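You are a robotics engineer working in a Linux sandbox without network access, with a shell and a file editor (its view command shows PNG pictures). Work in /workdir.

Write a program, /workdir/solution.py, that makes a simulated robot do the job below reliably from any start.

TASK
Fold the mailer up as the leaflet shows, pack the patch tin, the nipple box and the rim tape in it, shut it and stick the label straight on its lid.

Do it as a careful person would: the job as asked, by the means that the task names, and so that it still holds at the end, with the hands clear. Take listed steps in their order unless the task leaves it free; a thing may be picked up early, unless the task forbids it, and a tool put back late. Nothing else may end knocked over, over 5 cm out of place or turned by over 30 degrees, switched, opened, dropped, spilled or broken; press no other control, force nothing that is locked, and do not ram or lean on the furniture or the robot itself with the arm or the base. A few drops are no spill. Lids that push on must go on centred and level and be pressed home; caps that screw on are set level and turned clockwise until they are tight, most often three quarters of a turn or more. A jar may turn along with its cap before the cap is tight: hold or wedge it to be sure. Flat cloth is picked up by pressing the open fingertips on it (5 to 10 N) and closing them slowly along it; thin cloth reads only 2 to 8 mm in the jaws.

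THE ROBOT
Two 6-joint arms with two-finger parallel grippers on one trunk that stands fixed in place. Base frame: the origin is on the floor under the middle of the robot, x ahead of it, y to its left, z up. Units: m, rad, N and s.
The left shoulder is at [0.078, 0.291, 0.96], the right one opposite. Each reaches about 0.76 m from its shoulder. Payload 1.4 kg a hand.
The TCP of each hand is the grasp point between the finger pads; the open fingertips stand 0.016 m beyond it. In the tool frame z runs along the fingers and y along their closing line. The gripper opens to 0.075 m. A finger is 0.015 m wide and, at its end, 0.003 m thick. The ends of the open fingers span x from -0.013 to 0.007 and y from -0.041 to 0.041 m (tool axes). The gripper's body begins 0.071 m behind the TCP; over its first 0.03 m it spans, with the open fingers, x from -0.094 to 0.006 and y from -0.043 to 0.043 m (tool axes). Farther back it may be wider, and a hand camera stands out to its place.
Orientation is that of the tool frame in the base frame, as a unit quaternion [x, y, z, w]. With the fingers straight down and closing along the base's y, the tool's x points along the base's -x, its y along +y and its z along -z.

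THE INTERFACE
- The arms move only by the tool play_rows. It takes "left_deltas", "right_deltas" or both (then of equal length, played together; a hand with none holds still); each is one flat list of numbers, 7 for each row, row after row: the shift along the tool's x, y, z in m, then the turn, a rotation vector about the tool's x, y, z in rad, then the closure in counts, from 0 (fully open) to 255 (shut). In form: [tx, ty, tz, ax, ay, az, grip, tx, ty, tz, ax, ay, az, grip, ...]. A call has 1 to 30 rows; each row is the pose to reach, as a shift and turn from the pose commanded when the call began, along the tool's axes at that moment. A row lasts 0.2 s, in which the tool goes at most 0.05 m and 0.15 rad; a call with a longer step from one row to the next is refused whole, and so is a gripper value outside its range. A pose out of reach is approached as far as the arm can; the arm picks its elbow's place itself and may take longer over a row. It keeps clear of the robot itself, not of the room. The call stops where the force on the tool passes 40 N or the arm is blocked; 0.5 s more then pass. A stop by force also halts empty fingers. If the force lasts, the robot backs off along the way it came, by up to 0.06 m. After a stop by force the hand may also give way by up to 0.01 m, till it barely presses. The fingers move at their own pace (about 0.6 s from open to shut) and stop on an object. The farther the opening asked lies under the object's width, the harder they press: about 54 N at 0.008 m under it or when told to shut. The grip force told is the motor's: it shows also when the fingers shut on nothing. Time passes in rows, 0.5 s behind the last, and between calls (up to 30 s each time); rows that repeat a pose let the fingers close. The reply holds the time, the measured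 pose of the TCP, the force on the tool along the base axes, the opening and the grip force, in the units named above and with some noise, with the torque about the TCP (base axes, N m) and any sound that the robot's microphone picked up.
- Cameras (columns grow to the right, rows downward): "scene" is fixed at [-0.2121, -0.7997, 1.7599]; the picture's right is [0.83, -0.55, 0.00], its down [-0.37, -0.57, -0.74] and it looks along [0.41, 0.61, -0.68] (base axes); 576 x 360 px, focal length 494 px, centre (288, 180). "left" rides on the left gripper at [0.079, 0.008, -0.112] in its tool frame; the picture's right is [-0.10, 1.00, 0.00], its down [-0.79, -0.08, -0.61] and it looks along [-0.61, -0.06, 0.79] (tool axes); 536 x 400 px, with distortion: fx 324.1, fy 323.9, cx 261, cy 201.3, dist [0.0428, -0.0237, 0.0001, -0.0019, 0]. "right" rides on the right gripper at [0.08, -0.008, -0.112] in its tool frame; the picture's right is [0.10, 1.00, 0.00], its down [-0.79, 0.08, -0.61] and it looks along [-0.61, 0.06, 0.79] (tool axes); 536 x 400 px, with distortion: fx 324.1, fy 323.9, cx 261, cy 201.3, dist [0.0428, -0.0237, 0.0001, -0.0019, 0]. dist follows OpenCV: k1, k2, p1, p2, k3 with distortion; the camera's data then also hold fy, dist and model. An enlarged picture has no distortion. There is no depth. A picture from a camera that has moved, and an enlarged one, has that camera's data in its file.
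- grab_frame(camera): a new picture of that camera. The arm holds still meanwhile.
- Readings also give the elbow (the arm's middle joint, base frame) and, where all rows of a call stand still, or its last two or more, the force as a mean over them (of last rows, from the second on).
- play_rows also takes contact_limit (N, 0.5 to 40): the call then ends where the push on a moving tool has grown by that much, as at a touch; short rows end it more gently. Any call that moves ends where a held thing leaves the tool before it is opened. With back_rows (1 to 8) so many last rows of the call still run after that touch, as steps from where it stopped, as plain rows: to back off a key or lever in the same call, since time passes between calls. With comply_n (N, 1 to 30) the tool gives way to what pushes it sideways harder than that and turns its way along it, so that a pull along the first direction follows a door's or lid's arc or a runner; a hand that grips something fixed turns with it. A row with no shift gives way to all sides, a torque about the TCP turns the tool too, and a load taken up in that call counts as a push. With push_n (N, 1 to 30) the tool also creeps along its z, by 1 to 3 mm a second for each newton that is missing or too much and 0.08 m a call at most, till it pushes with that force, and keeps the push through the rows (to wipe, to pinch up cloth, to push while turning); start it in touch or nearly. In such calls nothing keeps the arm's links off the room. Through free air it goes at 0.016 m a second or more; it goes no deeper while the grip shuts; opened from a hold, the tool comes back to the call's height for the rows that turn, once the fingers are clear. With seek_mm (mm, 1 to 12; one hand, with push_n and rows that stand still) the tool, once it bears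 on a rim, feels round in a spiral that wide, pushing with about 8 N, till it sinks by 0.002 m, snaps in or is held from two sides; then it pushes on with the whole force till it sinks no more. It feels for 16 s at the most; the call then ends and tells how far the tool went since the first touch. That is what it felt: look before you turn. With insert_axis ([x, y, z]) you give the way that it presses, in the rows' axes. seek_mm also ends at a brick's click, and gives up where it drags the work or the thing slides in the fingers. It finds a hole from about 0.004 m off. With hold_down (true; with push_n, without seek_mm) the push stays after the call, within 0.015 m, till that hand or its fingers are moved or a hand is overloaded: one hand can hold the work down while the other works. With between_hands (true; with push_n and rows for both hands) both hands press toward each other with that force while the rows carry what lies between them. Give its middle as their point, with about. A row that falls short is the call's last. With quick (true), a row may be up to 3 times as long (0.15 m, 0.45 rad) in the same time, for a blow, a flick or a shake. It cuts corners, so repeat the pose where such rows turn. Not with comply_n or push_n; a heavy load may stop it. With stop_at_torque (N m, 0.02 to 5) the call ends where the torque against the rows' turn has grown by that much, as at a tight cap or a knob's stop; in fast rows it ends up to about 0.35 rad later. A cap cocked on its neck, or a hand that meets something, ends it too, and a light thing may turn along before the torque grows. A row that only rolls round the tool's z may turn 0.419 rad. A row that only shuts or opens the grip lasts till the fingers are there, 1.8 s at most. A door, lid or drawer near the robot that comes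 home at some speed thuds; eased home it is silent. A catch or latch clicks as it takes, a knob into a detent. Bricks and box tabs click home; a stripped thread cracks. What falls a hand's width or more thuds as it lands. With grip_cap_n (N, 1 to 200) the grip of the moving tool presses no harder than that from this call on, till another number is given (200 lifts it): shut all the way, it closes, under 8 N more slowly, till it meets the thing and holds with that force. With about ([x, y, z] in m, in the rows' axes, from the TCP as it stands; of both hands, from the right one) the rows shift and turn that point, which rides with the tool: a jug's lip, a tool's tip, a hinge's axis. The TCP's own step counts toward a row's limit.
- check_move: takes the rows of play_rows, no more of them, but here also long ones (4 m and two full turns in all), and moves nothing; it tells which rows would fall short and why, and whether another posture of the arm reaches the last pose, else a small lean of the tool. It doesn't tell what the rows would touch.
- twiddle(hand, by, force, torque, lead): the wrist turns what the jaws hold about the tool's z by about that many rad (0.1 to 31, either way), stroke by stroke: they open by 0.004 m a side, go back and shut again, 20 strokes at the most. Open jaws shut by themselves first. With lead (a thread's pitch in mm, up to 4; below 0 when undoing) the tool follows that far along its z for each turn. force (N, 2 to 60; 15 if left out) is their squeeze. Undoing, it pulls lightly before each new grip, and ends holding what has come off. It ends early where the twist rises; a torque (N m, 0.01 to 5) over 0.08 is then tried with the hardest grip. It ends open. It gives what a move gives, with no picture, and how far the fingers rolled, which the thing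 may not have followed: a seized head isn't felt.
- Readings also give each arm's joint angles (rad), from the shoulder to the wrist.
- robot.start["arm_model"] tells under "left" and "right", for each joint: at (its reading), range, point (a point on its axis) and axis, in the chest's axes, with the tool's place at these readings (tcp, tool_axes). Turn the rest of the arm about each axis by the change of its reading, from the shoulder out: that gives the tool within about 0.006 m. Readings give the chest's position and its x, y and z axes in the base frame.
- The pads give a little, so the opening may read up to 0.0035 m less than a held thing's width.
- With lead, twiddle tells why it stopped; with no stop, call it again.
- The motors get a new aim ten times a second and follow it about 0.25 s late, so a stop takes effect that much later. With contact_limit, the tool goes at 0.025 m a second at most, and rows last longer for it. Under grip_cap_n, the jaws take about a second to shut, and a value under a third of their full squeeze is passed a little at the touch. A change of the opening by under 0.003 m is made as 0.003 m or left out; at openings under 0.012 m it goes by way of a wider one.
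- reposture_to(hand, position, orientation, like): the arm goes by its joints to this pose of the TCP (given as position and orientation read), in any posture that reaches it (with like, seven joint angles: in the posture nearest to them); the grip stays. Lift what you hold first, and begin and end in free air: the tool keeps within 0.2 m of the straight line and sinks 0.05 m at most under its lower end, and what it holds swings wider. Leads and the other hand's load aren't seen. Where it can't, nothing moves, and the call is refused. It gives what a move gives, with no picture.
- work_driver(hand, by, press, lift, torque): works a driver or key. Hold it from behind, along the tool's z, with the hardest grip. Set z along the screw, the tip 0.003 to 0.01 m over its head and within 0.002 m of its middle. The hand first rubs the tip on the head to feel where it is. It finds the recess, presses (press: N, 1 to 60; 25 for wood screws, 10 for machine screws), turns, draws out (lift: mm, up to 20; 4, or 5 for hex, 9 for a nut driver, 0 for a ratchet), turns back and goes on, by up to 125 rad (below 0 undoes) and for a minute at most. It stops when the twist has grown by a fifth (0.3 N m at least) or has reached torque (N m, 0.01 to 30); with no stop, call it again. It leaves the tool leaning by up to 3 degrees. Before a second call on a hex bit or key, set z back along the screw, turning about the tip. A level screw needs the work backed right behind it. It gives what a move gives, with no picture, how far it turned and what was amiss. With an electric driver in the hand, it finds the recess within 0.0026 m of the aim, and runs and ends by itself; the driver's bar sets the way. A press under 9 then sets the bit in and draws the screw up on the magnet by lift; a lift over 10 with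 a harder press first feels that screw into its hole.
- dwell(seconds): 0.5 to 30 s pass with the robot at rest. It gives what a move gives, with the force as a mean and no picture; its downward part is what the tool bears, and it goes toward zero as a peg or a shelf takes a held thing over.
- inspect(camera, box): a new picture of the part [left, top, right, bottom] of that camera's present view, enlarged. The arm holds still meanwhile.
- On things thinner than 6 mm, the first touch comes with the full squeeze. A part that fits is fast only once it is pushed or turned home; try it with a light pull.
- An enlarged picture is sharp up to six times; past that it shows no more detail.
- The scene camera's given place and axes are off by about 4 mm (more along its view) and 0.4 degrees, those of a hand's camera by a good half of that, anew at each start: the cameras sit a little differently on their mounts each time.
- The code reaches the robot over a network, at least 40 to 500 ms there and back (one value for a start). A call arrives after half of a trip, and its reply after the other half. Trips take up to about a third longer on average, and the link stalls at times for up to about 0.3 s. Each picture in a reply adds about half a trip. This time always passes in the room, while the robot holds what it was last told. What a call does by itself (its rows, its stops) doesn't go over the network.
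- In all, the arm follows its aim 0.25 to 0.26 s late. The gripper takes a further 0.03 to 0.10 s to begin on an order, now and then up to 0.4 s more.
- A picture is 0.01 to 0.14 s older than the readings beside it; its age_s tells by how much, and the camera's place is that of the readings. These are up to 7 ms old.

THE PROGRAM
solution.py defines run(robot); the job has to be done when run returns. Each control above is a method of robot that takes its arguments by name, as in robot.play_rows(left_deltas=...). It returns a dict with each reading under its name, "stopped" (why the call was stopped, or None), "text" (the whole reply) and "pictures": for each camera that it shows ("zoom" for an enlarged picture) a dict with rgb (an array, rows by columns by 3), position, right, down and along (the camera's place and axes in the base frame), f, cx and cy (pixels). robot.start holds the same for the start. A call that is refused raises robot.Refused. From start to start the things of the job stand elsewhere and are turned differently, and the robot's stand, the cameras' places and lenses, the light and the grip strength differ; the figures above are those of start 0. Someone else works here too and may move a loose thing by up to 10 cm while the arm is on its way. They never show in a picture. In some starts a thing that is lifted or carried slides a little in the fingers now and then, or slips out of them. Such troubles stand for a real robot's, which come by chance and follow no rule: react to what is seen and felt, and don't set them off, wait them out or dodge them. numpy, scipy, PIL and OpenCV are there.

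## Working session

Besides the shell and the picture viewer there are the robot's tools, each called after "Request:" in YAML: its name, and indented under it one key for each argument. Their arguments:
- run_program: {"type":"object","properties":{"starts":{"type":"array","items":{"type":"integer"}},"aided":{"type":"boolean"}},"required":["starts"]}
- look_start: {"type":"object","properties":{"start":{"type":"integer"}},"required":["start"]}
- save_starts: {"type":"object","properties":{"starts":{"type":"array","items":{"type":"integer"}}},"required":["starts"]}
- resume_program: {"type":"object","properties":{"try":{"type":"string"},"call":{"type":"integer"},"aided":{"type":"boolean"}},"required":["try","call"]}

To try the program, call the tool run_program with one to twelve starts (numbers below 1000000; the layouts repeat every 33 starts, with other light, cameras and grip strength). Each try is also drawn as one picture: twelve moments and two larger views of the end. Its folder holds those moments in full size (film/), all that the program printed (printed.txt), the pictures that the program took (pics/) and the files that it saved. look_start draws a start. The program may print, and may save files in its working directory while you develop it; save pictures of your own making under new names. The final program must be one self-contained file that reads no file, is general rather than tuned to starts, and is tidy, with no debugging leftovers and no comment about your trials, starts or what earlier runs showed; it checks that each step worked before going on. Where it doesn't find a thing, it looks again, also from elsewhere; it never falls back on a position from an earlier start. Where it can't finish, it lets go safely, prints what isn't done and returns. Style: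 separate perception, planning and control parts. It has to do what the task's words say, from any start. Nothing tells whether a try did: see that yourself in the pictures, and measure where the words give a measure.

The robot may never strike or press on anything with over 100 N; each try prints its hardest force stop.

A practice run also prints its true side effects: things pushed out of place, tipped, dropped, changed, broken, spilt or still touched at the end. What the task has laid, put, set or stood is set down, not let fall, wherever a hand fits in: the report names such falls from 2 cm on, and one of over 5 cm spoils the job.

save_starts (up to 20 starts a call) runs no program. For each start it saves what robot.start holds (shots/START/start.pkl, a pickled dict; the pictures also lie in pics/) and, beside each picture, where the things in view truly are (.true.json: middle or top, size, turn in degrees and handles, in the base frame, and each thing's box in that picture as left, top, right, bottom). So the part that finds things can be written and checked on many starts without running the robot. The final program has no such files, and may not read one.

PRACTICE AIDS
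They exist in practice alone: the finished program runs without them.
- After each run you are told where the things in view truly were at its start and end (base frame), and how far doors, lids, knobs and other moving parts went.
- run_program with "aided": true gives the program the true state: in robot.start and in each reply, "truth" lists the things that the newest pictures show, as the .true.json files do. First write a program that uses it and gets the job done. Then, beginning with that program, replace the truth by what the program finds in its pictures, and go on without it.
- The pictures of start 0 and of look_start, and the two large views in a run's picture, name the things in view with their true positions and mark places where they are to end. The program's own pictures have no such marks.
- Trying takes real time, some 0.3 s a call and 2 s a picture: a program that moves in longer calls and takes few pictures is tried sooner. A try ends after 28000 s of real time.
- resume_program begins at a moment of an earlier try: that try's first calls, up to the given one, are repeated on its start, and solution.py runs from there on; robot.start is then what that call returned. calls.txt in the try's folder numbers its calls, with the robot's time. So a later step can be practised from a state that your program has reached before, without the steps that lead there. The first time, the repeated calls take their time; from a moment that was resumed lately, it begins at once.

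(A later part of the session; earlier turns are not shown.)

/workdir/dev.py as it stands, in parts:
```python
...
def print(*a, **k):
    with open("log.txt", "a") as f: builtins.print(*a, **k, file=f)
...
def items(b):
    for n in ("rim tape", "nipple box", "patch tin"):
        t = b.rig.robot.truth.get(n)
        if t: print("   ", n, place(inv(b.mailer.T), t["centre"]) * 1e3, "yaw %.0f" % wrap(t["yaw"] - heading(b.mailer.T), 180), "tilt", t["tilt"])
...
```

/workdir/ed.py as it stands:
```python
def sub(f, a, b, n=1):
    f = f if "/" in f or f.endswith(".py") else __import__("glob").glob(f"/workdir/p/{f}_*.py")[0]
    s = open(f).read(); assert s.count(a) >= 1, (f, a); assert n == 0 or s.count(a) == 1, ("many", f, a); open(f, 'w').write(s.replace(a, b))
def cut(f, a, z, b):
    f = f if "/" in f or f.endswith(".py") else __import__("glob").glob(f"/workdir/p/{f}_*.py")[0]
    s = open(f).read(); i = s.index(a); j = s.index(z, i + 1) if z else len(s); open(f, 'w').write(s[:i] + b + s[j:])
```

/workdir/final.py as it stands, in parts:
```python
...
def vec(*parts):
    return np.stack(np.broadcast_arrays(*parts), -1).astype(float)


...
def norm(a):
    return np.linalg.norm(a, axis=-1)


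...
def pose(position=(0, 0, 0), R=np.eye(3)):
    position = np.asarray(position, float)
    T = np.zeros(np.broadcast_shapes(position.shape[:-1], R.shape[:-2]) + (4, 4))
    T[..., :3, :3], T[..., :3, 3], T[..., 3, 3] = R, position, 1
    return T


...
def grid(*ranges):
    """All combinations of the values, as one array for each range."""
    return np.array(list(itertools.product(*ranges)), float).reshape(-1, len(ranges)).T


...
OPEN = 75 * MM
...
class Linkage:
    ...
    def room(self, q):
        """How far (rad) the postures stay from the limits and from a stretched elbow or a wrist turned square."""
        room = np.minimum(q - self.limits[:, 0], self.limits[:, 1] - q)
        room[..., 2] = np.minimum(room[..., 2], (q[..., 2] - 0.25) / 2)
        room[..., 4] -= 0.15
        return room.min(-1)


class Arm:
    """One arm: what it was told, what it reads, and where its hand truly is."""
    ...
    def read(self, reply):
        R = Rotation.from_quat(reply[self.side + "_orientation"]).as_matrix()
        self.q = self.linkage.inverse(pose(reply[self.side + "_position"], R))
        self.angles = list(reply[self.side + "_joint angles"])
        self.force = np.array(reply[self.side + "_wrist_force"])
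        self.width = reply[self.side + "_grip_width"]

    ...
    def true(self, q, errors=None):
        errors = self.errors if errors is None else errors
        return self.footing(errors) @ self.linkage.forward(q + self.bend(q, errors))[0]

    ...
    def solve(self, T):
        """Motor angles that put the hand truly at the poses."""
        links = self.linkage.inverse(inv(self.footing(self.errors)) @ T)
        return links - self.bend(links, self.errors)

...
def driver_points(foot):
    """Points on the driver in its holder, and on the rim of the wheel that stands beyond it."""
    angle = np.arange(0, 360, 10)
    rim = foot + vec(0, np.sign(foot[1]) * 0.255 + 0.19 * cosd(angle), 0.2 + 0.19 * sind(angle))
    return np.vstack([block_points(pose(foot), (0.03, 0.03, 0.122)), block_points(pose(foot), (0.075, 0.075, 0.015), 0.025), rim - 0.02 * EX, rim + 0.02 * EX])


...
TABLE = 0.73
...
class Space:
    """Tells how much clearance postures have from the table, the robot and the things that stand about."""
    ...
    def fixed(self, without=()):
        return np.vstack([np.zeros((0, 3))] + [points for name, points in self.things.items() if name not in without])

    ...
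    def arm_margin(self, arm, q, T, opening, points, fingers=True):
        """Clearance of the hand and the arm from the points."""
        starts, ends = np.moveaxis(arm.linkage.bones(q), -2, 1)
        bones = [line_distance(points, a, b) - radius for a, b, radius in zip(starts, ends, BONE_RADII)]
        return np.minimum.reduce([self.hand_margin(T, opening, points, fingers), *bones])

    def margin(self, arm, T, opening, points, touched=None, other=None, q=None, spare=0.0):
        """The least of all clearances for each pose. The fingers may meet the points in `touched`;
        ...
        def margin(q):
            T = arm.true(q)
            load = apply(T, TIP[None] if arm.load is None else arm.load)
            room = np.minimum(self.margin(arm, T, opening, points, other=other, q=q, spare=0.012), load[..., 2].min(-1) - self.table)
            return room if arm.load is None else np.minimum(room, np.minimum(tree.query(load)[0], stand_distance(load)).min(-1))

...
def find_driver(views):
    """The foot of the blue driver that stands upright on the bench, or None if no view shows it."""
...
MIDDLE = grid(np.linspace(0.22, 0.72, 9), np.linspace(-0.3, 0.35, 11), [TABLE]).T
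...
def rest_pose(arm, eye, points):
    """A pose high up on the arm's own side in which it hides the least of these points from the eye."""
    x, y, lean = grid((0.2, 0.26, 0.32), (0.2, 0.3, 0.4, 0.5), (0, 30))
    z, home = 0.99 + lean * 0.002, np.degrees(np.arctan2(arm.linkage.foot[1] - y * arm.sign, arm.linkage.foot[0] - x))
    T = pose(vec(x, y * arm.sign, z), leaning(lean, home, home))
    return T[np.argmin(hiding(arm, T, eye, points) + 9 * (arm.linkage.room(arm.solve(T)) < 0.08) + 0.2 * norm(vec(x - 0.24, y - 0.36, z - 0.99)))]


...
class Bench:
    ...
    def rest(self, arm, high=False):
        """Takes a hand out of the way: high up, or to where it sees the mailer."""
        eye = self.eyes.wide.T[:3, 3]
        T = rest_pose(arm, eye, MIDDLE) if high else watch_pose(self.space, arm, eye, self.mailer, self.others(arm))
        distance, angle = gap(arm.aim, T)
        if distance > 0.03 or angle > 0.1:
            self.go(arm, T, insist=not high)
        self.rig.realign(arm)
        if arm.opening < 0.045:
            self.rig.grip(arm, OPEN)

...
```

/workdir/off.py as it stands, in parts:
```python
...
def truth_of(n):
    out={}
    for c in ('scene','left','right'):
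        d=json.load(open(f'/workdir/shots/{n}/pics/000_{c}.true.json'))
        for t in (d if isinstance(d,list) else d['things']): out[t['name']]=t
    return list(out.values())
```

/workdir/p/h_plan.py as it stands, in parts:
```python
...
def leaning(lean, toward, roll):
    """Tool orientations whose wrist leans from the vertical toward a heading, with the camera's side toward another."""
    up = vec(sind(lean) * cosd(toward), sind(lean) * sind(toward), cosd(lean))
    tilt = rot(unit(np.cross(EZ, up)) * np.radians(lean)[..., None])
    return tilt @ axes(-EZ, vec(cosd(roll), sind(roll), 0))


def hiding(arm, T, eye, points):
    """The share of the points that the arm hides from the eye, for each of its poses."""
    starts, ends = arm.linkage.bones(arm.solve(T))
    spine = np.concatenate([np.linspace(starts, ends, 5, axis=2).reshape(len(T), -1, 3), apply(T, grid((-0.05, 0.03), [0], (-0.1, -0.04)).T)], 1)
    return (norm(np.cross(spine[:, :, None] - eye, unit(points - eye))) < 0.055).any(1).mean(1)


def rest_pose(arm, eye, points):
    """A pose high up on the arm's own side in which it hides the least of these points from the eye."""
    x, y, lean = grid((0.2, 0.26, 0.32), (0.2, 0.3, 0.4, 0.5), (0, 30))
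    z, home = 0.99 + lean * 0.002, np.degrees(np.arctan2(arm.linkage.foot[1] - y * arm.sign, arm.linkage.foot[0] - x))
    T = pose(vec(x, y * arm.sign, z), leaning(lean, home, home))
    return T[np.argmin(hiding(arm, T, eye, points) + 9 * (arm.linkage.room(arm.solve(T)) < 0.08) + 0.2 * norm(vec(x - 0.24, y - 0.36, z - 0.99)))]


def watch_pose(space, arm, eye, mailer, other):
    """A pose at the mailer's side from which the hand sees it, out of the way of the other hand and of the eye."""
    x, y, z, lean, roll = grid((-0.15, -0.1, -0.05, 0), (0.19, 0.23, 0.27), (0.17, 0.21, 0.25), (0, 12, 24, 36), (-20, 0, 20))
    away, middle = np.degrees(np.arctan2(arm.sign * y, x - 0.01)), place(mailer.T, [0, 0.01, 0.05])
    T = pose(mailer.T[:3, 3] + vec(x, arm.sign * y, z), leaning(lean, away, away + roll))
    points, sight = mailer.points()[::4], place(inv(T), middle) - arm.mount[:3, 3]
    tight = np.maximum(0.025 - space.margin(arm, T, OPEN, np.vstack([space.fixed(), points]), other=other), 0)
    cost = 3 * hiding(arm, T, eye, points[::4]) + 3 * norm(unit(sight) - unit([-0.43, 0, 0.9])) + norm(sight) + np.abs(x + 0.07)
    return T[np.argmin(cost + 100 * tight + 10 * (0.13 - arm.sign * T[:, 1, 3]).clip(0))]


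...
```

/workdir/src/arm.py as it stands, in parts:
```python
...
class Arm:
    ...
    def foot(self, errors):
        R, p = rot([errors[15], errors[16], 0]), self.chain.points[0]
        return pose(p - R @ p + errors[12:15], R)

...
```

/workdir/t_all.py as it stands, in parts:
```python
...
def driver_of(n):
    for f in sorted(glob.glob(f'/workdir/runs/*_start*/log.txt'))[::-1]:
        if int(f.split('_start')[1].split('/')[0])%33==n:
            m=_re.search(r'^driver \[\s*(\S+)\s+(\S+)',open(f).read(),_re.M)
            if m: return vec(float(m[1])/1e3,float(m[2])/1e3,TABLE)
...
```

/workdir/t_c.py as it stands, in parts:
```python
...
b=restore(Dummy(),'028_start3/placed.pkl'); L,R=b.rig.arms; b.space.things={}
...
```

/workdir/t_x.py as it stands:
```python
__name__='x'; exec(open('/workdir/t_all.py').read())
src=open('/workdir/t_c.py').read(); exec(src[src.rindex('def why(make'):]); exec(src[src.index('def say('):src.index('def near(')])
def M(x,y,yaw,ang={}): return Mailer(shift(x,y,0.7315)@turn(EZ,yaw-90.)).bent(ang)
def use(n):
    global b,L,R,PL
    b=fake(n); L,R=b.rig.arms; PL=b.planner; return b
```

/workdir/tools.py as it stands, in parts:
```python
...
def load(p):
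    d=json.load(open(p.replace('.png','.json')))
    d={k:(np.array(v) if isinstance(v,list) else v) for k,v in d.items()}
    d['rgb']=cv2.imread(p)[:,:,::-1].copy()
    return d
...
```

View /workdir/runs/098_start149/film.png

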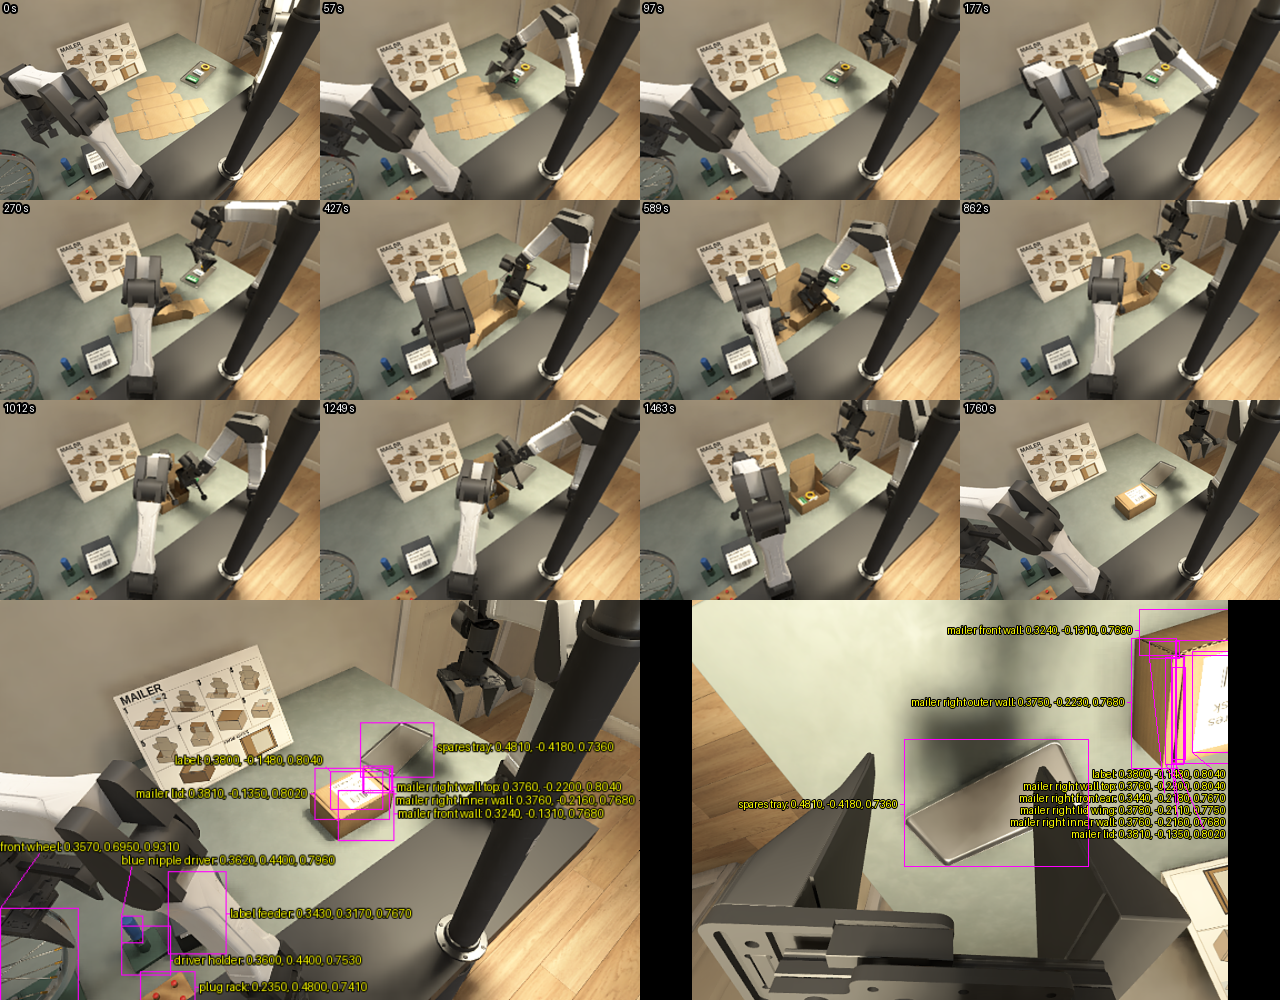

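```bash
cd /workdir && cat off.py; cat runs/098_start149/pics/910_left.json; echo; cat runs/098_start149/pics/909_zoom.json; echo; ls runs/098_start149/pics | head -60 | tr '\n' ' '; cat p/b_arm.py
```

```text
import glob, pickle, sys, time, json
for f in sorted(glob.glob("/workdir/p/[a-y]_*.py")): exec(open(f).read())
np.set_printoptions(precision=3, suppress=True, linewidth=200)
class Dummy:
    def __init__(s, n=3): s.start = pickle.load(open(f'/workdir/shots/{n}/start.pkl', 'rb')); s.n = 0
exec(open('/workdir/dev.py').read()); del print; np.set_printoptions(precision=3)
import tools
def pic(p): return View(tools.load(p))
def truth_of(n):
    out={}
    for c in ('scene','left','right'):
        d=json.load(open(f'/workdir/shots/{n}/pics/000_{c}.true.json'))
        for t in (d if isinstance(d,list) else d['things']): out[t['name']]=t
    return list(out.values())
{"position": [0.3194, 0.2596, 0.9853], "right": [0.9906, 0.0896, 0.1031], "down": [-0.0748, -0.2757, 0.9583], "along": [0.1144, -0.957, -0.2665], "f": 324.1, "cx": 261.0, "cy": 201.3, "fy": 323.9, "dist": [0.0428, -0.0237, 0.0001, -0.0019, 0], "model": "radial", "age_s": 0.033}
{"position": [-0.1612, 0.4096, 1.5648], "right": [-0.6302, -0.7764, 0.0], "down": [-0.5614, 0.4557, -0.6908], "along": [0.5363, -0.4353, -0.7231], "f": 1601.4, "cx": 171.1, "cy": 175.8, "age_s": 0.037}
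000_left.json 000_left.png 000_right.json 000_right.png 000_scene.json 000_scene.png 005_zoom.json 005_zoom.png 006_zoom.json 006_zoom.png 009_left.json 009_left.png 011_left.json 011_left.png 014_left.json 014_left.png 016_left.json 016_left.png 019_left.json 019_left.png 021_left.json 021_left.png 024_left.json 024_left.png 029_right.json 029_right.png 032_right.json 032_right.png 034_right.json 034_right.png 037_right.json 037_right.png 041_right.json 041_right.png 043_right.json 043_right.png 046_right.json 046_right.png 049_zoom.json 049_zoom.png 050_zoom.json 050_zoom.png 051_zoom.json 051_zoom.png 054_left.json 054_left.png 057_left.json 057_left.png 059_left.json 059_left.png 063_zoom.json 063_zoom.png 066_right.json 066_right.png 069_right.json 069_right.png 071_right.json 071_right.png 076_zoom.json 076_zoom.png 
# ---------------------------------------------------------------- model of the arms

JOINTS = [0, 1, 3, 4, 5, 6]
OPEN = 75 * MM
TIP = np.array([1, 0, 16]) * MM

# An arm's errors: joint zeros, camera mount (shift, turn), foot shift, foot tilt.
ERROR_MEAN = np.array([0, -6, 5, 7, 0, 0, 0.3, 0, 3.4, 2, 1, 0, 4, 0, -1.5, 0, -17]) / 1000
ERROR_MIRRORED = np.array([-2, 0, 0, 0, 2, 5, 0, 0, 0, 0, 0, 0, 0, 0.7, 0, 10, 0]) / 1000
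ERROR_SPREAD = np.array([15, 12, 10, 35, 40, 40, 2.2, 2.2, 2.7, 4, 4, 4, 4, 3, 3, 5, 5]) / 1000
FLEX = np.array([1.0, 0.2, 13.5, 15, -10]) / 1000
MASSES = np.array([1.2, 0.9, 0.4, 0.4, 0.8])
BONE_RADII = np.array([40, 40, 44, 38, 36, 32]) * MM
STIFFNESS = np.array([250, 220, 95, 18, 13, 10])


class Linkage:
    """Closed-form kinematics. Angles: swing, lift, elbow, wrist pitch, wrist side, roll."""

    def __init__(self, model, chest):
        points = apply(chest, np.array(model["point"])[JOINTS])
        ways = unit(np.array(model["axis"])[JOINTS] @ chest[:3, :3].T)
        u, _, vt = np.linalg.svd(np.array(model["tool_axes"]).T)
        tool = chest @ pose(model["tcp"], u @ vt)
        along = np.linalg.lstsq(np.stack([ways[4], -ways[5]], 1), points[5] - points[4], rcond=None)[0][0]
        wrist = points[4] + along * ways[4]
        self.wrist = place(inv(tool), wrist)
        self.foot = points[0]
        self.shoulder = np.array([norm((points[1] - points[0])[:2]), points[1][2]])
        self.links = norm(np.array([points[2] - points[1], points[3] - points[2], wrist - points[3]]))
        mirror = np.sign(ways[0][2])
        signs = np.array([mirror, 1, 1, 1, mirror, mirror])
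        zeros = np.array([0, 0, 0.24, -0.24, np.pi / 2, 0])
        self.limits = np.sort((np.array(model["range"])[JOINTS] - zeros[:, None]) * signs[:, None], 1)

    @staticmethod
    def plane(swing):
        ahead = vec(np.cos(swing), np.sin(swing), 0)
        return ahead, np.cross(EZ, ahead), lambda a: np.sin(a)[..., None] * ahead + np.cos(a)[..., None] * EZ

    def forward(self, q):
        """The tool's pose; the places of shoulder, elbow, knuckle and wrist; the axes of the last five joints."""
        ahead, left, along = self.plane(q[..., 0])
        pitches = np.cumsum(q[..., 1:4], -1)
        joints = [self.foot * [1, 1, 0] + self.shoulder[0] * ahead + self.shoulder[1] * EZ]
        for i in range(3):
            joints.append(joints[-1] + self.links[i] * along(pitches[..., i]))
        across = along(pitches[..., 2] + np.pi / 2)
        z = np.cos(q[..., 4:5]) * along(pitches[..., 2]) - np.sin(q[..., 4:5]) * left
        R = axes(z, np.cos(q[..., 5:]) * across + np.sin(q[..., 5:]) * np.cross(z, across))
        return pose(joints[3] - R @ self.wrist, R), np.stack(joints, -2), np.stack([left, left, left, across, z], -2)

    def bones(self, q):
        """Both ends of upper arm, elbow, forearm, knuckle, wrist motor and hand motor; BONE_RADII tells how thick they are."""
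        T, joints, ways = self.forward(q)
        shoulder, elbow, knuckle, wrist = np.moveaxis(joints, -2, 0)
        line = unit(knuckle - elbow)
        corner = elbow + 0.014 * line + 0.058 * np.cross(line, ways[..., 0, :])
        return (np.stack([shoulder, elbow, corner, knuckle, wrist, wrist], -2),
                np.stack([elbow, corner, knuckle, wrist, wrist - 0.07 * ways[..., 3, :], wrist + 0.05 * T[..., :3, 2]], -2))

    def inverse(self, T):
        """Angles for the poses; one that is too far gets an elbow angle below zero."""
        x, z, wrist = T[..., :3, 0], T[..., :3, 2], place(T, self.wrist)
        swing = np.arctan2(wrist[..., 1] - self.foot[1], wrist[..., 0] - self.foot[0])
        ahead, left, along = self.plane(swing)
        pitch = np.arctan2(dot(z, ahead), z[..., 2]) % (2 * np.pi)
        span = wrist - self.links[2] * along(pitch) - self.foot * [1, 1, 0] - self.shoulder[0] * ahead - self.shoulder[1] * EZ
        upper, lower = self.links[:2]
        cosine = (dot(span, span) - upper ** 2 - lower ** 2) / (2 * upper * lower)
        elbow = np.arccos(np.clip(cosine, -1, 1))
        lift = (np.arctan2(dot(span, ahead), span[..., 2]) + 1) % (2 * np.pi) - 1
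        lift = lift - np.arctan2(lower * np.sin(elbow), upper + lower * np.cos(elbow))
        across = along(pitch + np.pi / 2)
        return vec(swing, lift, elbow - np.maximum(cosine - 1, 0), pitch - lift - elbow,
                   -np.arcsin(np.clip(dot(z, left), -1, 1)), np.arctan2(dot(np.cross(across, x), z), dot(across, x)))

    def room(self, q):
        """How far (rad) the postures stay from the limits and from a stretched elbow or a wrist turned square."""
        room = np.minimum(q - self.limits[:, 0], self.limits[:, 1] - q)
        room[..., 2] = np.minimum(room[..., 2], (q[..., 2] - 0.25) / 2)
        room[..., 4] -= 0.15
        return room.min(-1)


class Arm:
    """One arm: what it was told, what it reads, and where its hand truly is."""

    def __init__(self, side, start):
        self.side = side
        self.sign = 1 if side == "left" else -1
        self.linkage = Linkage(start["arm_model"][side], pose(start["chest position"], np.array(start["chest axes"]).T))
        self.errors = self.usual_errors()
        self.mount = None
        self.read(start)
        self.aim_q = self.q
        self.opening = OPEN
        self.trail = []
        self.load = None

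    def usual_errors(self):
        return ERROR_MEAN + self.sign * ERROR_MIRRORED

    def read(self, reply):
        R = Rotation.from_quat(reply[self.side + "_orientation"]).as_matrix()
        self.q = self.linkage.inverse(pose(reply[self.side + "_position"], R))
        self.angles = list(reply[self.side + "_joint angles"])
        self.force = np.array(reply[self.side + "_wrist_force"])
        self.width = reply[self.side + "_grip_width"]
        self.squeeze = reply[self.side + "_grasp_force"]  # dev

    def bend(self, q, errors):
        """What the links' angles have beyond the motors' readings."""
        T, joints, ways = self.linkage.forward(q)
        hand = place(T, self.linkage.wrist + [0.02, 0, 0.05])[..., None, :]
        centres = np.concatenate([(joints[..., :2, :] + joints[..., 1:3, :]) / 2, joints[..., 2:, :], hand], -2)
        moments = np.cumsum((centres * MASSES[:, None])[..., ::-1, :], -2)[..., ::-1, :]
        levers = moments - np.cumsum(MASSES[::-1])[::-1, None] * joints[..., [0, 1, 2, 3, 3], :]
        sag = FLEX * -9.81 * np.cross(ways, levers)[..., 2]
        return errors[:6] + np.concatenate([0 * sag[..., :1], sag], -1)

    def footing(self, errors):
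        R, foot = rot([errors[15], errors[16], 0]), self.linkage.foot
        return pose(foot - R @ foot + errors[12:15], R)

    def true(self, q, errors=None):
        errors = self.errors if errors is None else errors
        return self.footing(errors) @ self.linkage.forward(q + self.bend(q, errors))[0]

    def camera(self, q, errors=None):
        errors = self.errors if errors is None else errors
        return self.true(q, errors) @ self.mount @ twist(errors[6:12])

    def solve(self, T):
        """Motor angles that put the hand truly at the poses."""
        links = self.linkage.inverse(inv(self.footing(self.errors)) @ T)
        return links - self.bend(links, self.errors)

    def pushing(self, T, force, point=TIP):
        """The aims that make a point of the hand push with this force while it is held up at the poses."""
        q = self.solve(T)
        near = place(self.linkage.forward(q[..., None, :] + 1e-6 * np.eye(7, 6))[0], np.asarray(point)[..., None, :])
        return self.true(q + dot(near[..., :6, :] - near[..., 6:, :], np.asarray(force)[..., None, :]) / 1e-6 / STIFFNESS)

    @property
    def at(self):
        return self.true(self.q)

    @property
    def aim(self):
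        return self.true(self.aim_q)
```

```bash
cd /workdir && cat > t_y.py <<'EOF'
exec(open('/workdir/t_x.py').read())
use(17)
eye=np.array([-0.1612, 0.4096, 1.5648])
T=rest_pose(L,eye,MIDDLE); print('rest',T[:3,3],T[:3,2])
print(b.space.things.keys(), driver_of(17))
P=driver_points(vec(0.362,0.44,TABLE))
print('margin',b.space.margin(L,T,OPEN,P))
views=[pic(f'runs/098_start149/pics/{n}.png') for n in ('051_zoom','054_left','057_left','059_left')]
print(find_driver(views))
for n in range(33):
    tr={t['name']:t for t in truth_of(n)}
    s=pickle.load(open(f'shots/{n}/start.pkl','rb'))
    eye=np.array(s['pictures']['scene']['position'])
    L2=Arm('left',s); R2=Arm('right',s)
    g=lambda k: np.round(tr[k].get('middle',tr[k].get('top')),2) if k in tr else None
    print(n, eye.round(2), rest_pose(L2,eye,MIDDLE)[:3,3], rest_pose(R2,eye,MIDDLE)[:3,3], 'start',np.round(s['left_position'],2), [ (k,g(k)) for k in tr if 'wheel' in k or 'driver' in k and 'holder' not in k])
EOF
python3 t_y.py
```

```text
rest [0.32 0.5  0.99] [ 0.  0. -1.]
dict_keys(['rim tape', 'nipple box', 'patch tin', 'feeder', 'tray', 'driver']) [0.362 0.436 0.73 ]
margin -0.0024516023695468903
driver [364.8 444.4 730. ] 2.7
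[0.365 0.444 0.73 ]
0 [-0.21 -0.8   1.76] [0.26 0.4  0.99] [ 0.2  -0.2   1.05] start [0.29 0.16 0.98] []
1 [-0.06  0.75  1.38] [0.2  0.2  1.05] [ 0.26 -0.4   0.99] start [0.29 0.16 1.01] []Traceback (most recent call last):
  File "/workdir/t_y.py", line 16, in <module>
    print(n, eye.round(2), rest_pose(L2,eye,MIDDLE)[:3,3], rest_pose(R2,eye,MIDDLE)[:3,3], 'start',np.round(s['left_position'],2), [ (k,g(k)) for k in tr if 'wheel' in k or 'driver' in k and 'holder' not in k])
                                                                                                                                        ~^^^
  File "/workdir/t_y.py", line 15, in <lambda>
    g=lambda k: np.round(tr[k].get('middle',tr[k].get('top')),2) if k in tr else None
                ~~~~~~~~^^^^^^^^^^^^^^^^^^^^^^^^^^^^^^^^^^^^^^^^
    return _wrapfunc(a, 'round', decimals=decimals, out=out)
    return _wrapit(obj, method, *args, **kwds)
    result = getattr(arr, method)(*args, **kwds)
TypeError: unsupported operand type(s) for *: 'NoneType' and 'float'
```

```bash
cd /workdir && python3 - <<'EOF'
import json
d=json.load(open('shots/17/pics/000_scene.true.json'))
for t in (d if isinstance(d,list) else d['things']):
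    if 'mailer' not in t['name']: print(t)
EOF
sed -i "s/g=lambda k: .*/g=lambda k: {a:np.round(v,2) for a,v in tr[k].items() if a in ('middle','top','position','at')}/" t_y.py; python3 t_y.py | tail -33 | cut -c1-260
```

```text
{'name': 'patch tin', 'centre': [0.466, -0.346, 0.742], 'size': [0.07, 0.042, 0.016], 'yaw': 16.0, 'tilt': 0, 'foot_top_z': [0.734, 0.75], 'box': [347, 241, 370, 261]}
{'name': 'nipple box', 'centre': [0.483, -0.416, 0.742], 'size': [0.058, 0.04, 0.017], 'yaw': 7.0, 'tilt': 0, 'foot_top_z': [0.734, 0.751], 'box': [363, 255, 385, 273]}
{'name': 'rim tape', 'centre': [0.494, -0.489, 0.742], 'size': [0.052, 0.052, 0.016], 'yaw': 12.0, 'tilt': 0, 'foot_top_z': [0.734, 0.75], 'box': [381, 271, 398, 288]}
{'name': 'label', 'centre': [0.306, 0.325, 0.805], 'size': [0.1, 0.092, 0.0], 'yaw': -102.0, 'tilt': 0, 'foot_top_z': [0.804, 0.806], 'box': [226, 129, 252, 147]}
{'name': 'blue nipple driver', 'centre': [0.362, 0.44, 0.796], 'size': [0.024, 0.022, 0.108], 'yaw': -90.0, 'tilt': 2, 'foot_top_z': [0.742, 0.85], 'box': [238, 110, 244, 126]}
{'name': 'driver holder', 'centre': [0.36, 0.44, 0.753], 'size': [0.07, 0.07, 0.046], 'yaw': -90.0, 'tilt': 0, 'foot_top_z': [0.73, 0.776], 'box': [231, 124, 247, 132]}
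{'name': 'label feeder', 'centre': [0.343, 0.317, 0.767], 'size': [0.12, 0.118, 0.075], 'yaw': -102.0, 'tilt': 0, 'foot_top_z': [0.73, 0.805], 'box': [234, 127, 264, 161]}
{'name': 'spares tray', 'centre': [0.481, -0.418, 0.736], 'size': [0.12, 0.24, 0.012], 'yaw': 12.0, 'tilt': 0, 'foot_top_z': [0.73, 0.742], 'box': [337, 236, 412, 299]}
{'name': 'plug rack', 'centre': [0.235, 0.48, 0.741], 'size': [0.15, 0.072, 0.022], 'yaw': -90.0, 'tilt': 0, 'foot_top_z': [0.73, 0.752], 'box': [198, 123, 225, 148]}
{'name': 'front wheel', 'centre': [0.355, 0.695, 0.93], 'size': [0.361, 0.361, 0.116], 'yaw': -90.0, 'tilt': 90, 'foot_top_z': [0.749, 1.111], 'box': [203, 24, 234, 107]}
0 [-0.21 -0.8   1.76] [0.26 0.4  0.99] [ 0.2  -0.2   1.05] start [0.29 0.16 0.98] []
1 [-0.06  0.75  1.38] [0.2  0.2  1.05] [ 0.26 -0.4   0.99] start [0.29 0.16 1.01] []
2 [-0.04 -0.44  1.65] [0.26 0.4  0.99] [ 0.32 -0.5   0.99] start [0.37 0.46 0.95] [('blue nipple driver', {})]
3 [0.15 0.78 1.43] [0.2  0.2  1.05] [ 0.26 -0.4   0.99] start [0.32 0.11 0.95] []
4 [0.28 0.82 1.51] [0.2  0.2  1.05] [ 0.26 -0.4   0.99] start [0.26 0.09 1.02] []
5 [ 0.11 -1.09  1.64] [0.26 0.4  0.99] [ 0.2  -0.2   1.05] start [0.38 0.44 0.94] [('blue nipple driver', {}), ('front wheel', {})]
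6 [0.35 0.55 1.7 ] [0.2  0.4  1.05] [ 0.26 -0.4   0.99] start [0.38 0.44 0.95] [('blue nipple driver', {}), ('front wheel', {})]
7 [0.36 0.77 1.54] [0.2  0.4  1.05] [ 0.26 -0.4   0.99] start [0.36 0.17 0.95] []
8 [0.19 0.67 1.52] [0.2  0.2  1.05] [ 0.26 -0.4   0.99] start [0.31 0.12 0.95] []
9 [0.13 0.03 1.9 ] [0.26 0.4  0.99] [ 0.26 -0.4   0.99] start [0.38 0.44 0.94] [('blue nipple driver', {}), ('front wheel', {})]
10 [-0.29  1.08  2.15] [0.2  0.2  1.05] [ 0.26 -0.4   0.99] start [0.29 0.4  0.98] [('blue nipple driver', {})]
11 [0.32 0.73 1.49] [0.2  0.4  1.05] [ 0.26 -0.4   0.99] start [0.33 0.07 0.95] []
12 [-0.04  1.1   1.53] [0.26 0.2  1.05] [ 0.26 -0.4   0.99] start [0.32 0.1  0.95] []
13 [-0.02  1.02  1.59] [0.26 0.2  1.05] [ 0.26 -0.4   0.99] start [0.27 0.04 0.95] []
14 [0.18 0.74 1.48] [0.2  0.2  1.05] [ 0.26 -0.4   0.99] start [0.27 0.01 0.98] []
15 [-0.72 -1.62  1.99] [0.26 0.4  0.99] [ 0.32 -0.2   1.05] start [0.39 0.41 0.94] [('blue nipple driver', {})]
16 [0.12 0.7  1.56] [0.2  0.2  1.05] [ 0.26 -0.4   0.99] start [0.36 0.15 0.95] []
17 [-0.21 -1.19  2.04] [0.26 0.4  0.99] [ 0.2  -0.2   1.05] start [0.39 0.42 0.94] [('blue nipple driver', {}), ('front wheel', {})]
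18 [ 0.4  -0.62  1.67] [0.26 0.4  0.99] [ 0.2  -0.4   1.05] start [0.32 0.09 0.95] []
19 [0.24 0.65 1.67] [0.2  0.5  0.99] [ 0.26 -0.4   0.99] start [0.27 0.06 1.01] []
20 [ 0.3  -0.85  1.56] [0.26 0.4  0.99] [ 0.2  -0.4   1.05] start [0.31 0.37 0.97] [('blue nipple driver', {})]
21 [0.32 0.85 1.44] [0.2  0.4  1.05] [ 0.26 -0.4   0.99] start [0.32 0.1  0.95] []
22 [ 0.13 -0.89  1.9 ] [0.26 0.4  0.99] [ 0.2  -0.5   0.99] start [0.27 0.04 0.98] []
23 [ 0.26 -0.88  2.01] [0.26 0.4  0.99] [ 0.2  -0.4   1.05] start [0.38 0.43 0.95] [('blue nipple driver', {})]
24 [-0.32  0.83  1.77] [0.2  0.2  1.05] [ 0.26 -0.4   0.99] start [0.34 0.2  0.98] []
25 [-0.23  0.92  2.22] [0.2  0.2  1.05] [ 0.26 -0.4   0.99] start [0.32 0.09 0.95] []
26 [0.25 0.84 1.5 ] [0.2  0.2  1.05] [ 0.26 -0.4   0.99] start [0.26 0.08 1.01] []
27 [ 0.41 -0.68  1.58] [0.26 0.4  0.99] [ 0.2  -0.4   1.05] start [0.37 0.46 0.95] [('blue nipple driver', {})]
28 [0.01 1.41 1.95] [0.2  0.2  1.05] [ 0.26 -0.4   0.99] start [0.3  0.15 1.02] []
29 [ 0.28 -0.78  1.95] [0.26 0.4  0.99] [ 0.2  -0.5   0.99] start [0.27 0.45 1.  ] [('blue nipple driver', {})]
30 [0.56 0.89 1.53] [0.2  0.4  0.99] [ 0.26 -0.4   0.99] start [0.33 0.21 0.97] []
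31 [0.1  0.84 1.43] [0.26 0.2  1.05] [ 0.26 -0.4   0.99] start [0.3  0.15 1.  ] []
32 [0.2  0.47 1.67] [0.2  0.5  0.99] [ 0.26 -0.4   0.99] start [0.38 0.43 0.95] [('blue nipple driver', {})]
```

```bash
cd /workdir && cat > t_y.py <<'EOF'
exec(open('/workdir/t_x.py').read())
for n in range(33):
    tr={t['name']:t for t in truth_of(n)}
    print(n, driver_of(n), [(k,tr[k]['centre']) for k in tr if not any(w in k for w in ('mailer','label','tin','box','tape','holder'))])
EOF
python3 t_y.py | cut -c1-330
```

```text
0 [0.432 0.625 0.73 ] []
1 [0.466 0.626 0.73 ] [('spares tray', [0.397, -0.254, 0.736])]
2 [0.52  0.536 0.73 ] [('rim plug', [0.403, 0.634, 0.752]), ('blue nipple driver', [0.512, 0.54, 0.796]), ('plug rack', [0.385, 0.58, 0.741])]
3 [0.459 0.54  0.73 ] []
4 [0.377 0.588 0.73 ] [('spares tray', [0.355, -0.3, 0.736])]
5 [0.408 0.5   0.73 ] [('blue nipple driver', [0.412, 0.49, 0.796]), ('spares tray', [0.34, -0.351, 0.736]), ('plug rack', [0.285, 0.53, 0.741]), ('front wheel', [0.405, 0.745, 0.93])]
6 [0.455 0.487 0.73 ] [('blue nipple driver', [0.462, 0.49, 0.796]), ('rim plug', [0.353, 0.584, 0.752]), ('plug rack', [0.335, 0.53, 0.741]), ('spares tray', [0.381, -0.404, 0.736]), ('front wheel', [0.455, 0.745, 0.93])]
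7 [0.455 0.588 0.73 ] []
8 [0.511 0.587 0.73 ] []
9 [0.407 0.494 0.73 ] [('blue nipple driver', [0.412, 0.49, 0.796]), ('plug rack', [0.285, 0.53, 0.741]), ('front wheel', [0.405, 0.745, 0.93]), ('spares tray', [0.509, -0.4, 0.736])]
10 [0.361 0.53  0.73 ] [('blue nipple driver', [0.362, 0.54, 0.796]), ('spares tray', [0.257, -0.356, 0.736]), ('plug rack', [0.235, 0.58, 0.741])]
11 [0.417 0.485 0.73 ] []
12 [0.412 0.585 0.73 ] [('spares tray', [0.499, -0.308, 0.736])]
13 [0.518 0.481 0.73 ] []
14 [0.412 0.482 0.73 ] [('spares tray', [0.471, -0.338, 0.736])]
15 [0.421 0.494 0.73 ] [('blue nipple driver', [0.412, 0.49, 0.796]), ('spares tray', [0.38, -0.407, 0.736]), ('plug rack', [0.285, 0.53, 0.741])]
16 [0.462 0.634 0.73 ] []
17 [0.362 0.436 0.73 ] [('blue nipple driver', [0.362, 0.44, 0.796]), ('spares tray', [0.481, -0.418, 0.736]), ('plug rack', [0.235, 0.48, 0.741]), ('front wheel', [0.355, 0.695, 0.93])]
18 [0.47  0.578 0.73 ] []
19 [0.456 0.543 0.73 ] []
20 [0.515 0.433 0.73 ] [('rim plug', [0.403, 0.534, 0.752]), ('blue nipple driver', [0.512, 0.44, 0.796]), ('plug rack', [0.385, 0.48, 0.741])]
21 [0.418 0.583 0.73 ] []
22 [0.463 0.435 0.73 ] []
23 [0.522 0.436 0.73 ] [('blue nipple driver', [0.512, 0.44, 0.796]), ('rim plug', [0.403, 0.534, 0.752]), ('plug rack', [0.385, 0.48, 0.741])]
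24 [0.432 0.623 0.73 ] [('spares tray', [0.377, -0.256, 0.736])]
25 [0.464 0.579 0.73 ] [('spares tray', [0.444, -0.272, 0.736])]
26 [0.383 0.573 0.73 ] [('spares tray', [0.45, -0.281, 0.736])]
27 [0.419 0.535 0.73 ] [('blue nipple driver', [0.412, 0.54, 0.796]), ('plug rack', [0.285, 0.58, 0.741]), ('spares tray', [0.475, -0.342, 0.736])]
28 [0.418 0.629 0.73 ] [('spares tray', [0.343, -0.232, 0.736])]
29 [0.427 0.577 0.73 ] [('blue nipple driver', [0.412, 0.59, 0.796]), ('rim plug', [0.303, 0.648, 0.752]), ('plug rack', [0.285, 0.63, 0.741])]
30 [0.524 0.624 0.73 ] []
31 [0.365 0.585 0.73 ] [('spares tray', [0.405, -0.265, 0.736])]
32 [0.526 0.429 0.73 ] [('blue nipple driver', [0.512, 0.44, 0.796]), ('rim plug', [0.403, 0.534, 0.752]), ('plug rack', [0.385, 0.48, 0.741])]
```

```bash
cd /workdir && cat ed.py && python3 - <<'EOF'
from ed import *
cut('h','def rest_pose(','def watch_pose(','''def rest_pose(space, arm, eye):
    """A pose high up on the arm's own side, not far out, in which it hides the least of the table's middle from the eye."""
    x, y, lean = grid((0.2, 0.26, 0.32), (0.2, 0.3, 0.4, 0.5), (0, 30))
    z, home = 0.99 + lean * 0.002, np.degrees(np.arctan2(arm.linkage.foot[1] - y * arm.sign, arm.linkage.foot[0] - x))
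    T = pose(vec(x, y * arm.sign, z), leaning(lean, home, home))
    q = arm.solve(T)
    barred = (x + y > 0.71) | (arm.linkage.room(q) < 0.08) | (space.arm_margin(arm, q, T, OPEN, space.fixed()) < 0.025)
    return T[np.argmin(hiding(arm, T, eye, MIDDLE) + 9 * barred + 0.2 * norm(vec(x - 0.24, y - 0.36, z - 0.99)))]


''')
sub('j','rest_pose(arm, eye, MIDDLE)','rest_pose(self.space, arm, eye)')
EOF
sed -n 18,34p p/h_plan.py
cat > t_y.py <<'EOF'
exec(open('/workdir/t_x.py').read())
use(17)
b.space.things['driver']=driver_points(vec(0.355,0.44,TABLE))
x, y, lean = grid((0.2, 0.26, 0.32), (0.2, 0.3, 0.4, 0.5), (0, 30))
def cands(arm):
    z, home = 0.99 + lean * 0.002, np.degrees(np.arctan2(arm.linkage.foot[1] - y * arm.sign, arm.linkage.foot[0] - x))
    return pose(vec(x, y * arm.sign, z), leaning(lean, home, home))
T=cands(L); q=L.solve(T)
for i in range(len(T)): print(T[i,:3,3], '%.3f %.2f'%(b.space.arm_margin(L,q,T,OPEN,b.space.fixed())[i], L.linkage.room(q)[i]))
eyes={}
for f in glob.glob('runs/*_start*/pics/000_scene.json'):
    eyes[int(f.split('_start')[1].split('/')[0])]=np.array(json.load(open(f))['position'])
for n,eye in sorted(eyes.items()):
    out=[]
    for arm in (L,R):
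        T=cands(arm); h=hiding(arm,T,eye,MIDDLE)+9*(arm.linkage.room(arm.solve(T))<0.08)
        P=rest_pose(Space(TABLE),arm,eye); h2=hiding(arm,P[None],eye,MIDDLE)[0]
        out.append((P[:3,3],round(float(h.min()),2),round(float(h2),2)))
    if max(o[2] for o in out)>0.02: print(n,eye,out)
EOF
python3 t_y.py
```

```text
def sub(f, a, b, n=1):
    f = f if "/" in f or f.endswith(".py") else __import__("glob").glob(f"/workdir/p/{f}_*.py")[0]
    s = open(f).read(); assert s.count(a) >= 1, (f, a); assert n == 0 or s.count(a) == 1, ("many", f, a); open(f, 'w').write(s.replace(a, b))
def cut(f, a, z, b):
    f = f if "/" in f or f.endswith(".py") else __import__("glob").glob(f"/workdir/p/{f}_*.py")[0]
    s = open(f).read(); i = s.index(a); j = s.index(z, i + 1) if z else len(s); open(f, 'w').write(s[:i] + b + s[j:])
    return (norm(np.cross(spine[:, :, None] - eye, unit(points - eye))) < 0.055).any(1).mean(1)


def rest_pose(space, arm, eye):
    """A pose high up on the arm's own side, not far out, in which it hides the least of the table's middle from the eye."""
    x, y, lean = grid((0.2, 0.26, 0.32), (0.2, 0.3, 0.4, 0.5), (0, 30))
    z, home = 0.99 + lean * 0.002, np.degrees(np.arctan2(arm.linkage.foot[1] - y * arm.sign, arm.linkage.foot[0] - x))
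    T = pose(vec(x, y * arm.sign, z), leaning(lean, home, home))
    q = arm.solve(T)
    barred = (x + y > 0.71) | (arm.linkage.room(q) < 0.08) | (space.arm_margin(arm, q, T, OPEN, space.fixed()) < 0.025)
    return T[np.argmin(hiding(arm, T, eye, MIDDLE) + 9 * barred + 0.2 * norm(vec(x - 0.24, y - 0.36, z - 0.99)))]


def watch_pose(space, arm, eye, mailer, other):
    """A pose at the mailer's side from which the hand sees it, out of the way of the other hand and of the eye."""
    x, y, z, lean, roll = grid((-0.15, -0.1, -0.05, 0), (0.19, 0.23, 0.27), (0.17, 0.21, 0.25), (0, 12, 24, 36), (-20, 0, 20))
    away, middle = np.degrees(np.arctan2(arm.sign * y, x - 0.01)), place(mailer.T, [0, 0.01, 0.05])
[0.2  0.2  0.99] 0.045 0.18
[0.2  0.2  1.05] 0.045 0.31
[0.2  0.3  0.99] 0.045 0.14
[0.2  0.3  1.05] 0.045 0.22
[0.2  0.4  0.99] 0.045 0.17
[0.2  0.4  1.05] 0.045 0.30
[0.2  0.5  0.99] 0.024 0.20
[0.2  0.5  1.05] 0.045 0.45
[0.26 0.2  0.99] 0.045 0.20
[0.26 0.2  1.05] 0.045 0.42
[0.26 0.3  0.99] 0.045 0.19
[0.26 0.3  1.05] 0.045 0.37
[0.26 0.4  0.99] 0.031 0.20
[0.26 0.4  1.05] 0.045 0.41
[0.26 0.5  0.99] -0.000 0.18
[0.26 0.5  1.05] 0.045 0.50
[0.32 0.2  0.99] 0.045 0.19
[0.32 0.2  1.05] 0.045 0.50
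[0.32 0.3  0.99] 0.045 0.20
[0.32 0.3  1.05] 0.045 0.47
[0.32 0.4  0.99] 0.041 0.19
[0.32 0.4  1.05] 0.045 0.49
[0.32 0.5  0.99] -0.002 0.13
[0.32 0.5  1.05] 0.022 0.53
1 [-0.058  0.749  1.381] [(array([0.2 , 0.2 , 1.05]), 0.12, 0.12), (array([ 0.26, -0.4 ,  0.99]), 0.0, 0.0)]
2 [-0.043 -0.438  1.648] [(array([0.26, 0.4 , 0.99]), 0.0, 0.0), (array([ 0.2 , -0.5 ,  0.99]), 0.16, 0.18)]
3 [0.148 0.78  1.427] [(array([0.2 , 0.2 , 1.05]), 0.04, 0.04), (array([ 0.26, -0.4 ,  0.99]), 0.0, 0.0)]
5 [ 0.105 -1.092  1.643] [(array([0.26, 0.4 , 0.99]), 0.0, 0.0), (array([ 0.2 , -0.2 ,  1.05]), 0.07, 0.07)]
8 [0.19  0.674 1.523] [(array([0.2 , 0.2 , 1.05]), 0.1, 0.1), (array([ 0.26, -0.4 ,  0.99]), 0.0, 0.0)]
13 [-0.018  1.015  1.593] [(array([0.26, 0.2 , 1.05]), 0.08, 0.08), (array([ 0.26, -0.4 ,  0.99]), 0.0, 0.0)]
14 [0.181 0.737 1.477] [(array([0.2 , 0.2 , 1.05]), 0.07, 0.07), (array([ 0.26, -0.4 ,  0.99]), 0.0, 0.0)]
15 [-0.716 -1.619  1.989] [(array([0.26, 0.4 , 0.99]), 0.0, 0.0), (array([ 0.32, -0.2 ,  1.05]), 0.25, 0.25)]
16 [0.116 0.703 1.562] [(array([0.2 , 0.2 , 1.05]), 0.13, 0.13), (array([ 0.26, -0.4 ,  0.99]), 0.0, 0.0)]
17 [-0.215 -1.194  2.041] [(array([0.26, 0.4 , 0.99]), 0.0, 0.0), (array([ 0.2 , -0.2 ,  1.05]), 0.23, 0.23)]
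19 [0.241 0.649 1.665] [(array([0.2 , 0.5 , 0.99]), 0.04, 0.04), (array([ 0.26, -0.4 ,  0.99]), 0.0, 0.0)]
22 [ 0.133 -0.894  1.899] [(array([0.26, 0.4 , 0.99]), 0.0, 0.0), (array([ 0.2 , -0.5 ,  0.99]), 0.12, 0.12)]
23 [ 0.258 -0.883  2.006] [(array([0.26, 0.4 , 0.99]), 0.0, 0.0), (array([ 0.2 , -0.4 ,  1.05]), 0.03, 0.04)]
24 [-0.315  0.835  1.769] [(array([0.2 , 0.2 , 1.05]), 0.36, 0.36), (array([ 0.26, -0.4 ,  0.99]), 0.0, 0.0)]
25 [-0.227  0.923  2.221] [(array([0.2 , 0.2 , 1.05]), 0.21, 0.21), (array([ 0.26, -0.4 ,  0.99]), 0.0, 0.0)]
28 [0.013 1.411 1.946] [(array([0.2 , 0.2 , 1.05]), 0.06, 0.06), (array([ 0.26, -0.4 ,  0.99]), 0.0, 0.0)]
31 [0.102 0.836 1.428] [(array([0.26, 0.2 , 1.05]), 0.05, 0.05), (array([ 0.26, -0.4 ,  0.99]), 0.0, 0.0)]
33 [0.035 0.797 1.429] [(array([0.2 , 0.2 , 1.05]), 0.08, 0.08), (array([ 0.26, -0.4 ,  0.99]), 0.0, 0.0)]
36 [-0.007 -0.905  2.307] [(array([0.26, 0.4 , 0.99]), 0.0, 0.0), (array([ 0.2 , -0.5 ,  0.99]), 0.1, 0.1)]
37 [0.26  0.747 1.6  ] [(array([0.2 , 0.2 , 1.05]), 0.04, 0.04), (array([ 0.26, -0.4 ,  0.99]), 0.0, 0.0)]
39 [-0.272  1.04   2.084] [(array([0.2 , 0.2 , 1.05]), 0.24, 0.24), (array([ 0.26, -0.4 ,  0.99]), 0.0, 0.0)]
40 [ 0.076 -0.528  1.644] [(array([0.26, 0.4 , 0.99]), 0.0, 0.0), (array([ 0.2 , -0.5 ,  0.99]), 0.12, 0.12)]
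44 [0.213 0.623 1.603] [(array([0.2 , 0.5 , 0.99]), 0.07, 0.07), (array([ 0.26, -0.4 ,  0.99]), 0.0, 0.0)]
48 [ 0.143 -0.648  1.716] [(array([0.26, 0.4 , 0.99]), 0.0, 0.0), (array([ 0.2 , -0.5 ,  0.99]), 0.08, 0.08)]
58 [0.012 0.774 1.389] [(array([0.32, 0.2 , 1.05]), 0.05, 0.05), (array([ 0.26, -0.4 ,  0.99]), 0.0, 0.0)]
63 [ 0.009 -0.468  1.672] [(array([0.26, 0.4 , 0.99]), 0.0, 0.0), (array([ 0.2 , -0.5 ,  0.99]), 0.15, 0.15)]
64 [-0.081 -0.596  1.941] [(array([0.26, 0.4 , 0.99]), 0.0, 0.0), (array([ 0.2 , -0.5 ,  0.99]), 0.14, 0.14)]
68 [-0.171 -0.537  1.947] [(array([0.26, 0.4 , 0.99]), 0.0, 0.0), (array([ 0.2 , -0.5 ,  0.99]), 0.15, 0.16)]
90 [-0.311  1.108  2.133] [(array([0.2 , 0.2 , 1.05]), 0.24, 0.24), (array([ 0.26, -0.4 ,  0.99]), 0.0, 0.0)]
114 [-0.549 -1.617  2.143] [(array([0.26, 0.4 , 0.99]), 0.0, 0.0), (array([ 0.2 , -0.2 ,  1.05]), 0.23, 0.23)]
132 [-0.337  0.828  2.272] [(array([0.2 , 0.2 , 1.05]), 0.2, 0.2), (array([ 0.26, -0.4 ,  0.99]), 0.0, 0.0)]
137 [0.141 0.727 1.555] [(array([0.2 , 0.2 , 1.05]), 0.11, 0.11), (array([ 0.26, -0.4 ,  0.99]), 0.0, 0.0)]
144 [-0.002  1.069  1.607] [(array([0.32, 0.2 , 1.05]), 0.06, 0.06), (array([ 0.26, -0.4 ,  0.99]), 0.0, 0.0)]
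146 [0.252 0.679 1.567] [(array([0.2 , 0.5 , 1.05]), 0.06, 0.06), (array([ 0.26, -0.4 ,  0.99]), 0.0, 0.0)]
148 [-0.5    1.147  1.845] [(array([0.2 , 0.2 , 0.99]), 0.29, 0.29), (array([ 0.26, -0.4 ,  0.99]), 0.0, 0.0)]
149 [-0.161  0.41   1.565] [(array([0.32, 0.2 , 0.99]), 0.27, 0.38), (array([ 0.26, -0.4 ,  0.99]), 0.0, 0.0)]
150 [-0.06   0.737  1.899] [(array([0.2 , 0.2 , 1.05]), 0.27, 0.27), (array([ 0.26, -0.4 ,  0.99]), 0.0, 0.0)]
151 [0.167 0.692 1.598] [(array([0.2 , 0.2 , 1.05]), 0.12, 0.12), (array([ 0.26, -0.4 ,  0.99]), 0.0, 0.0)]
```

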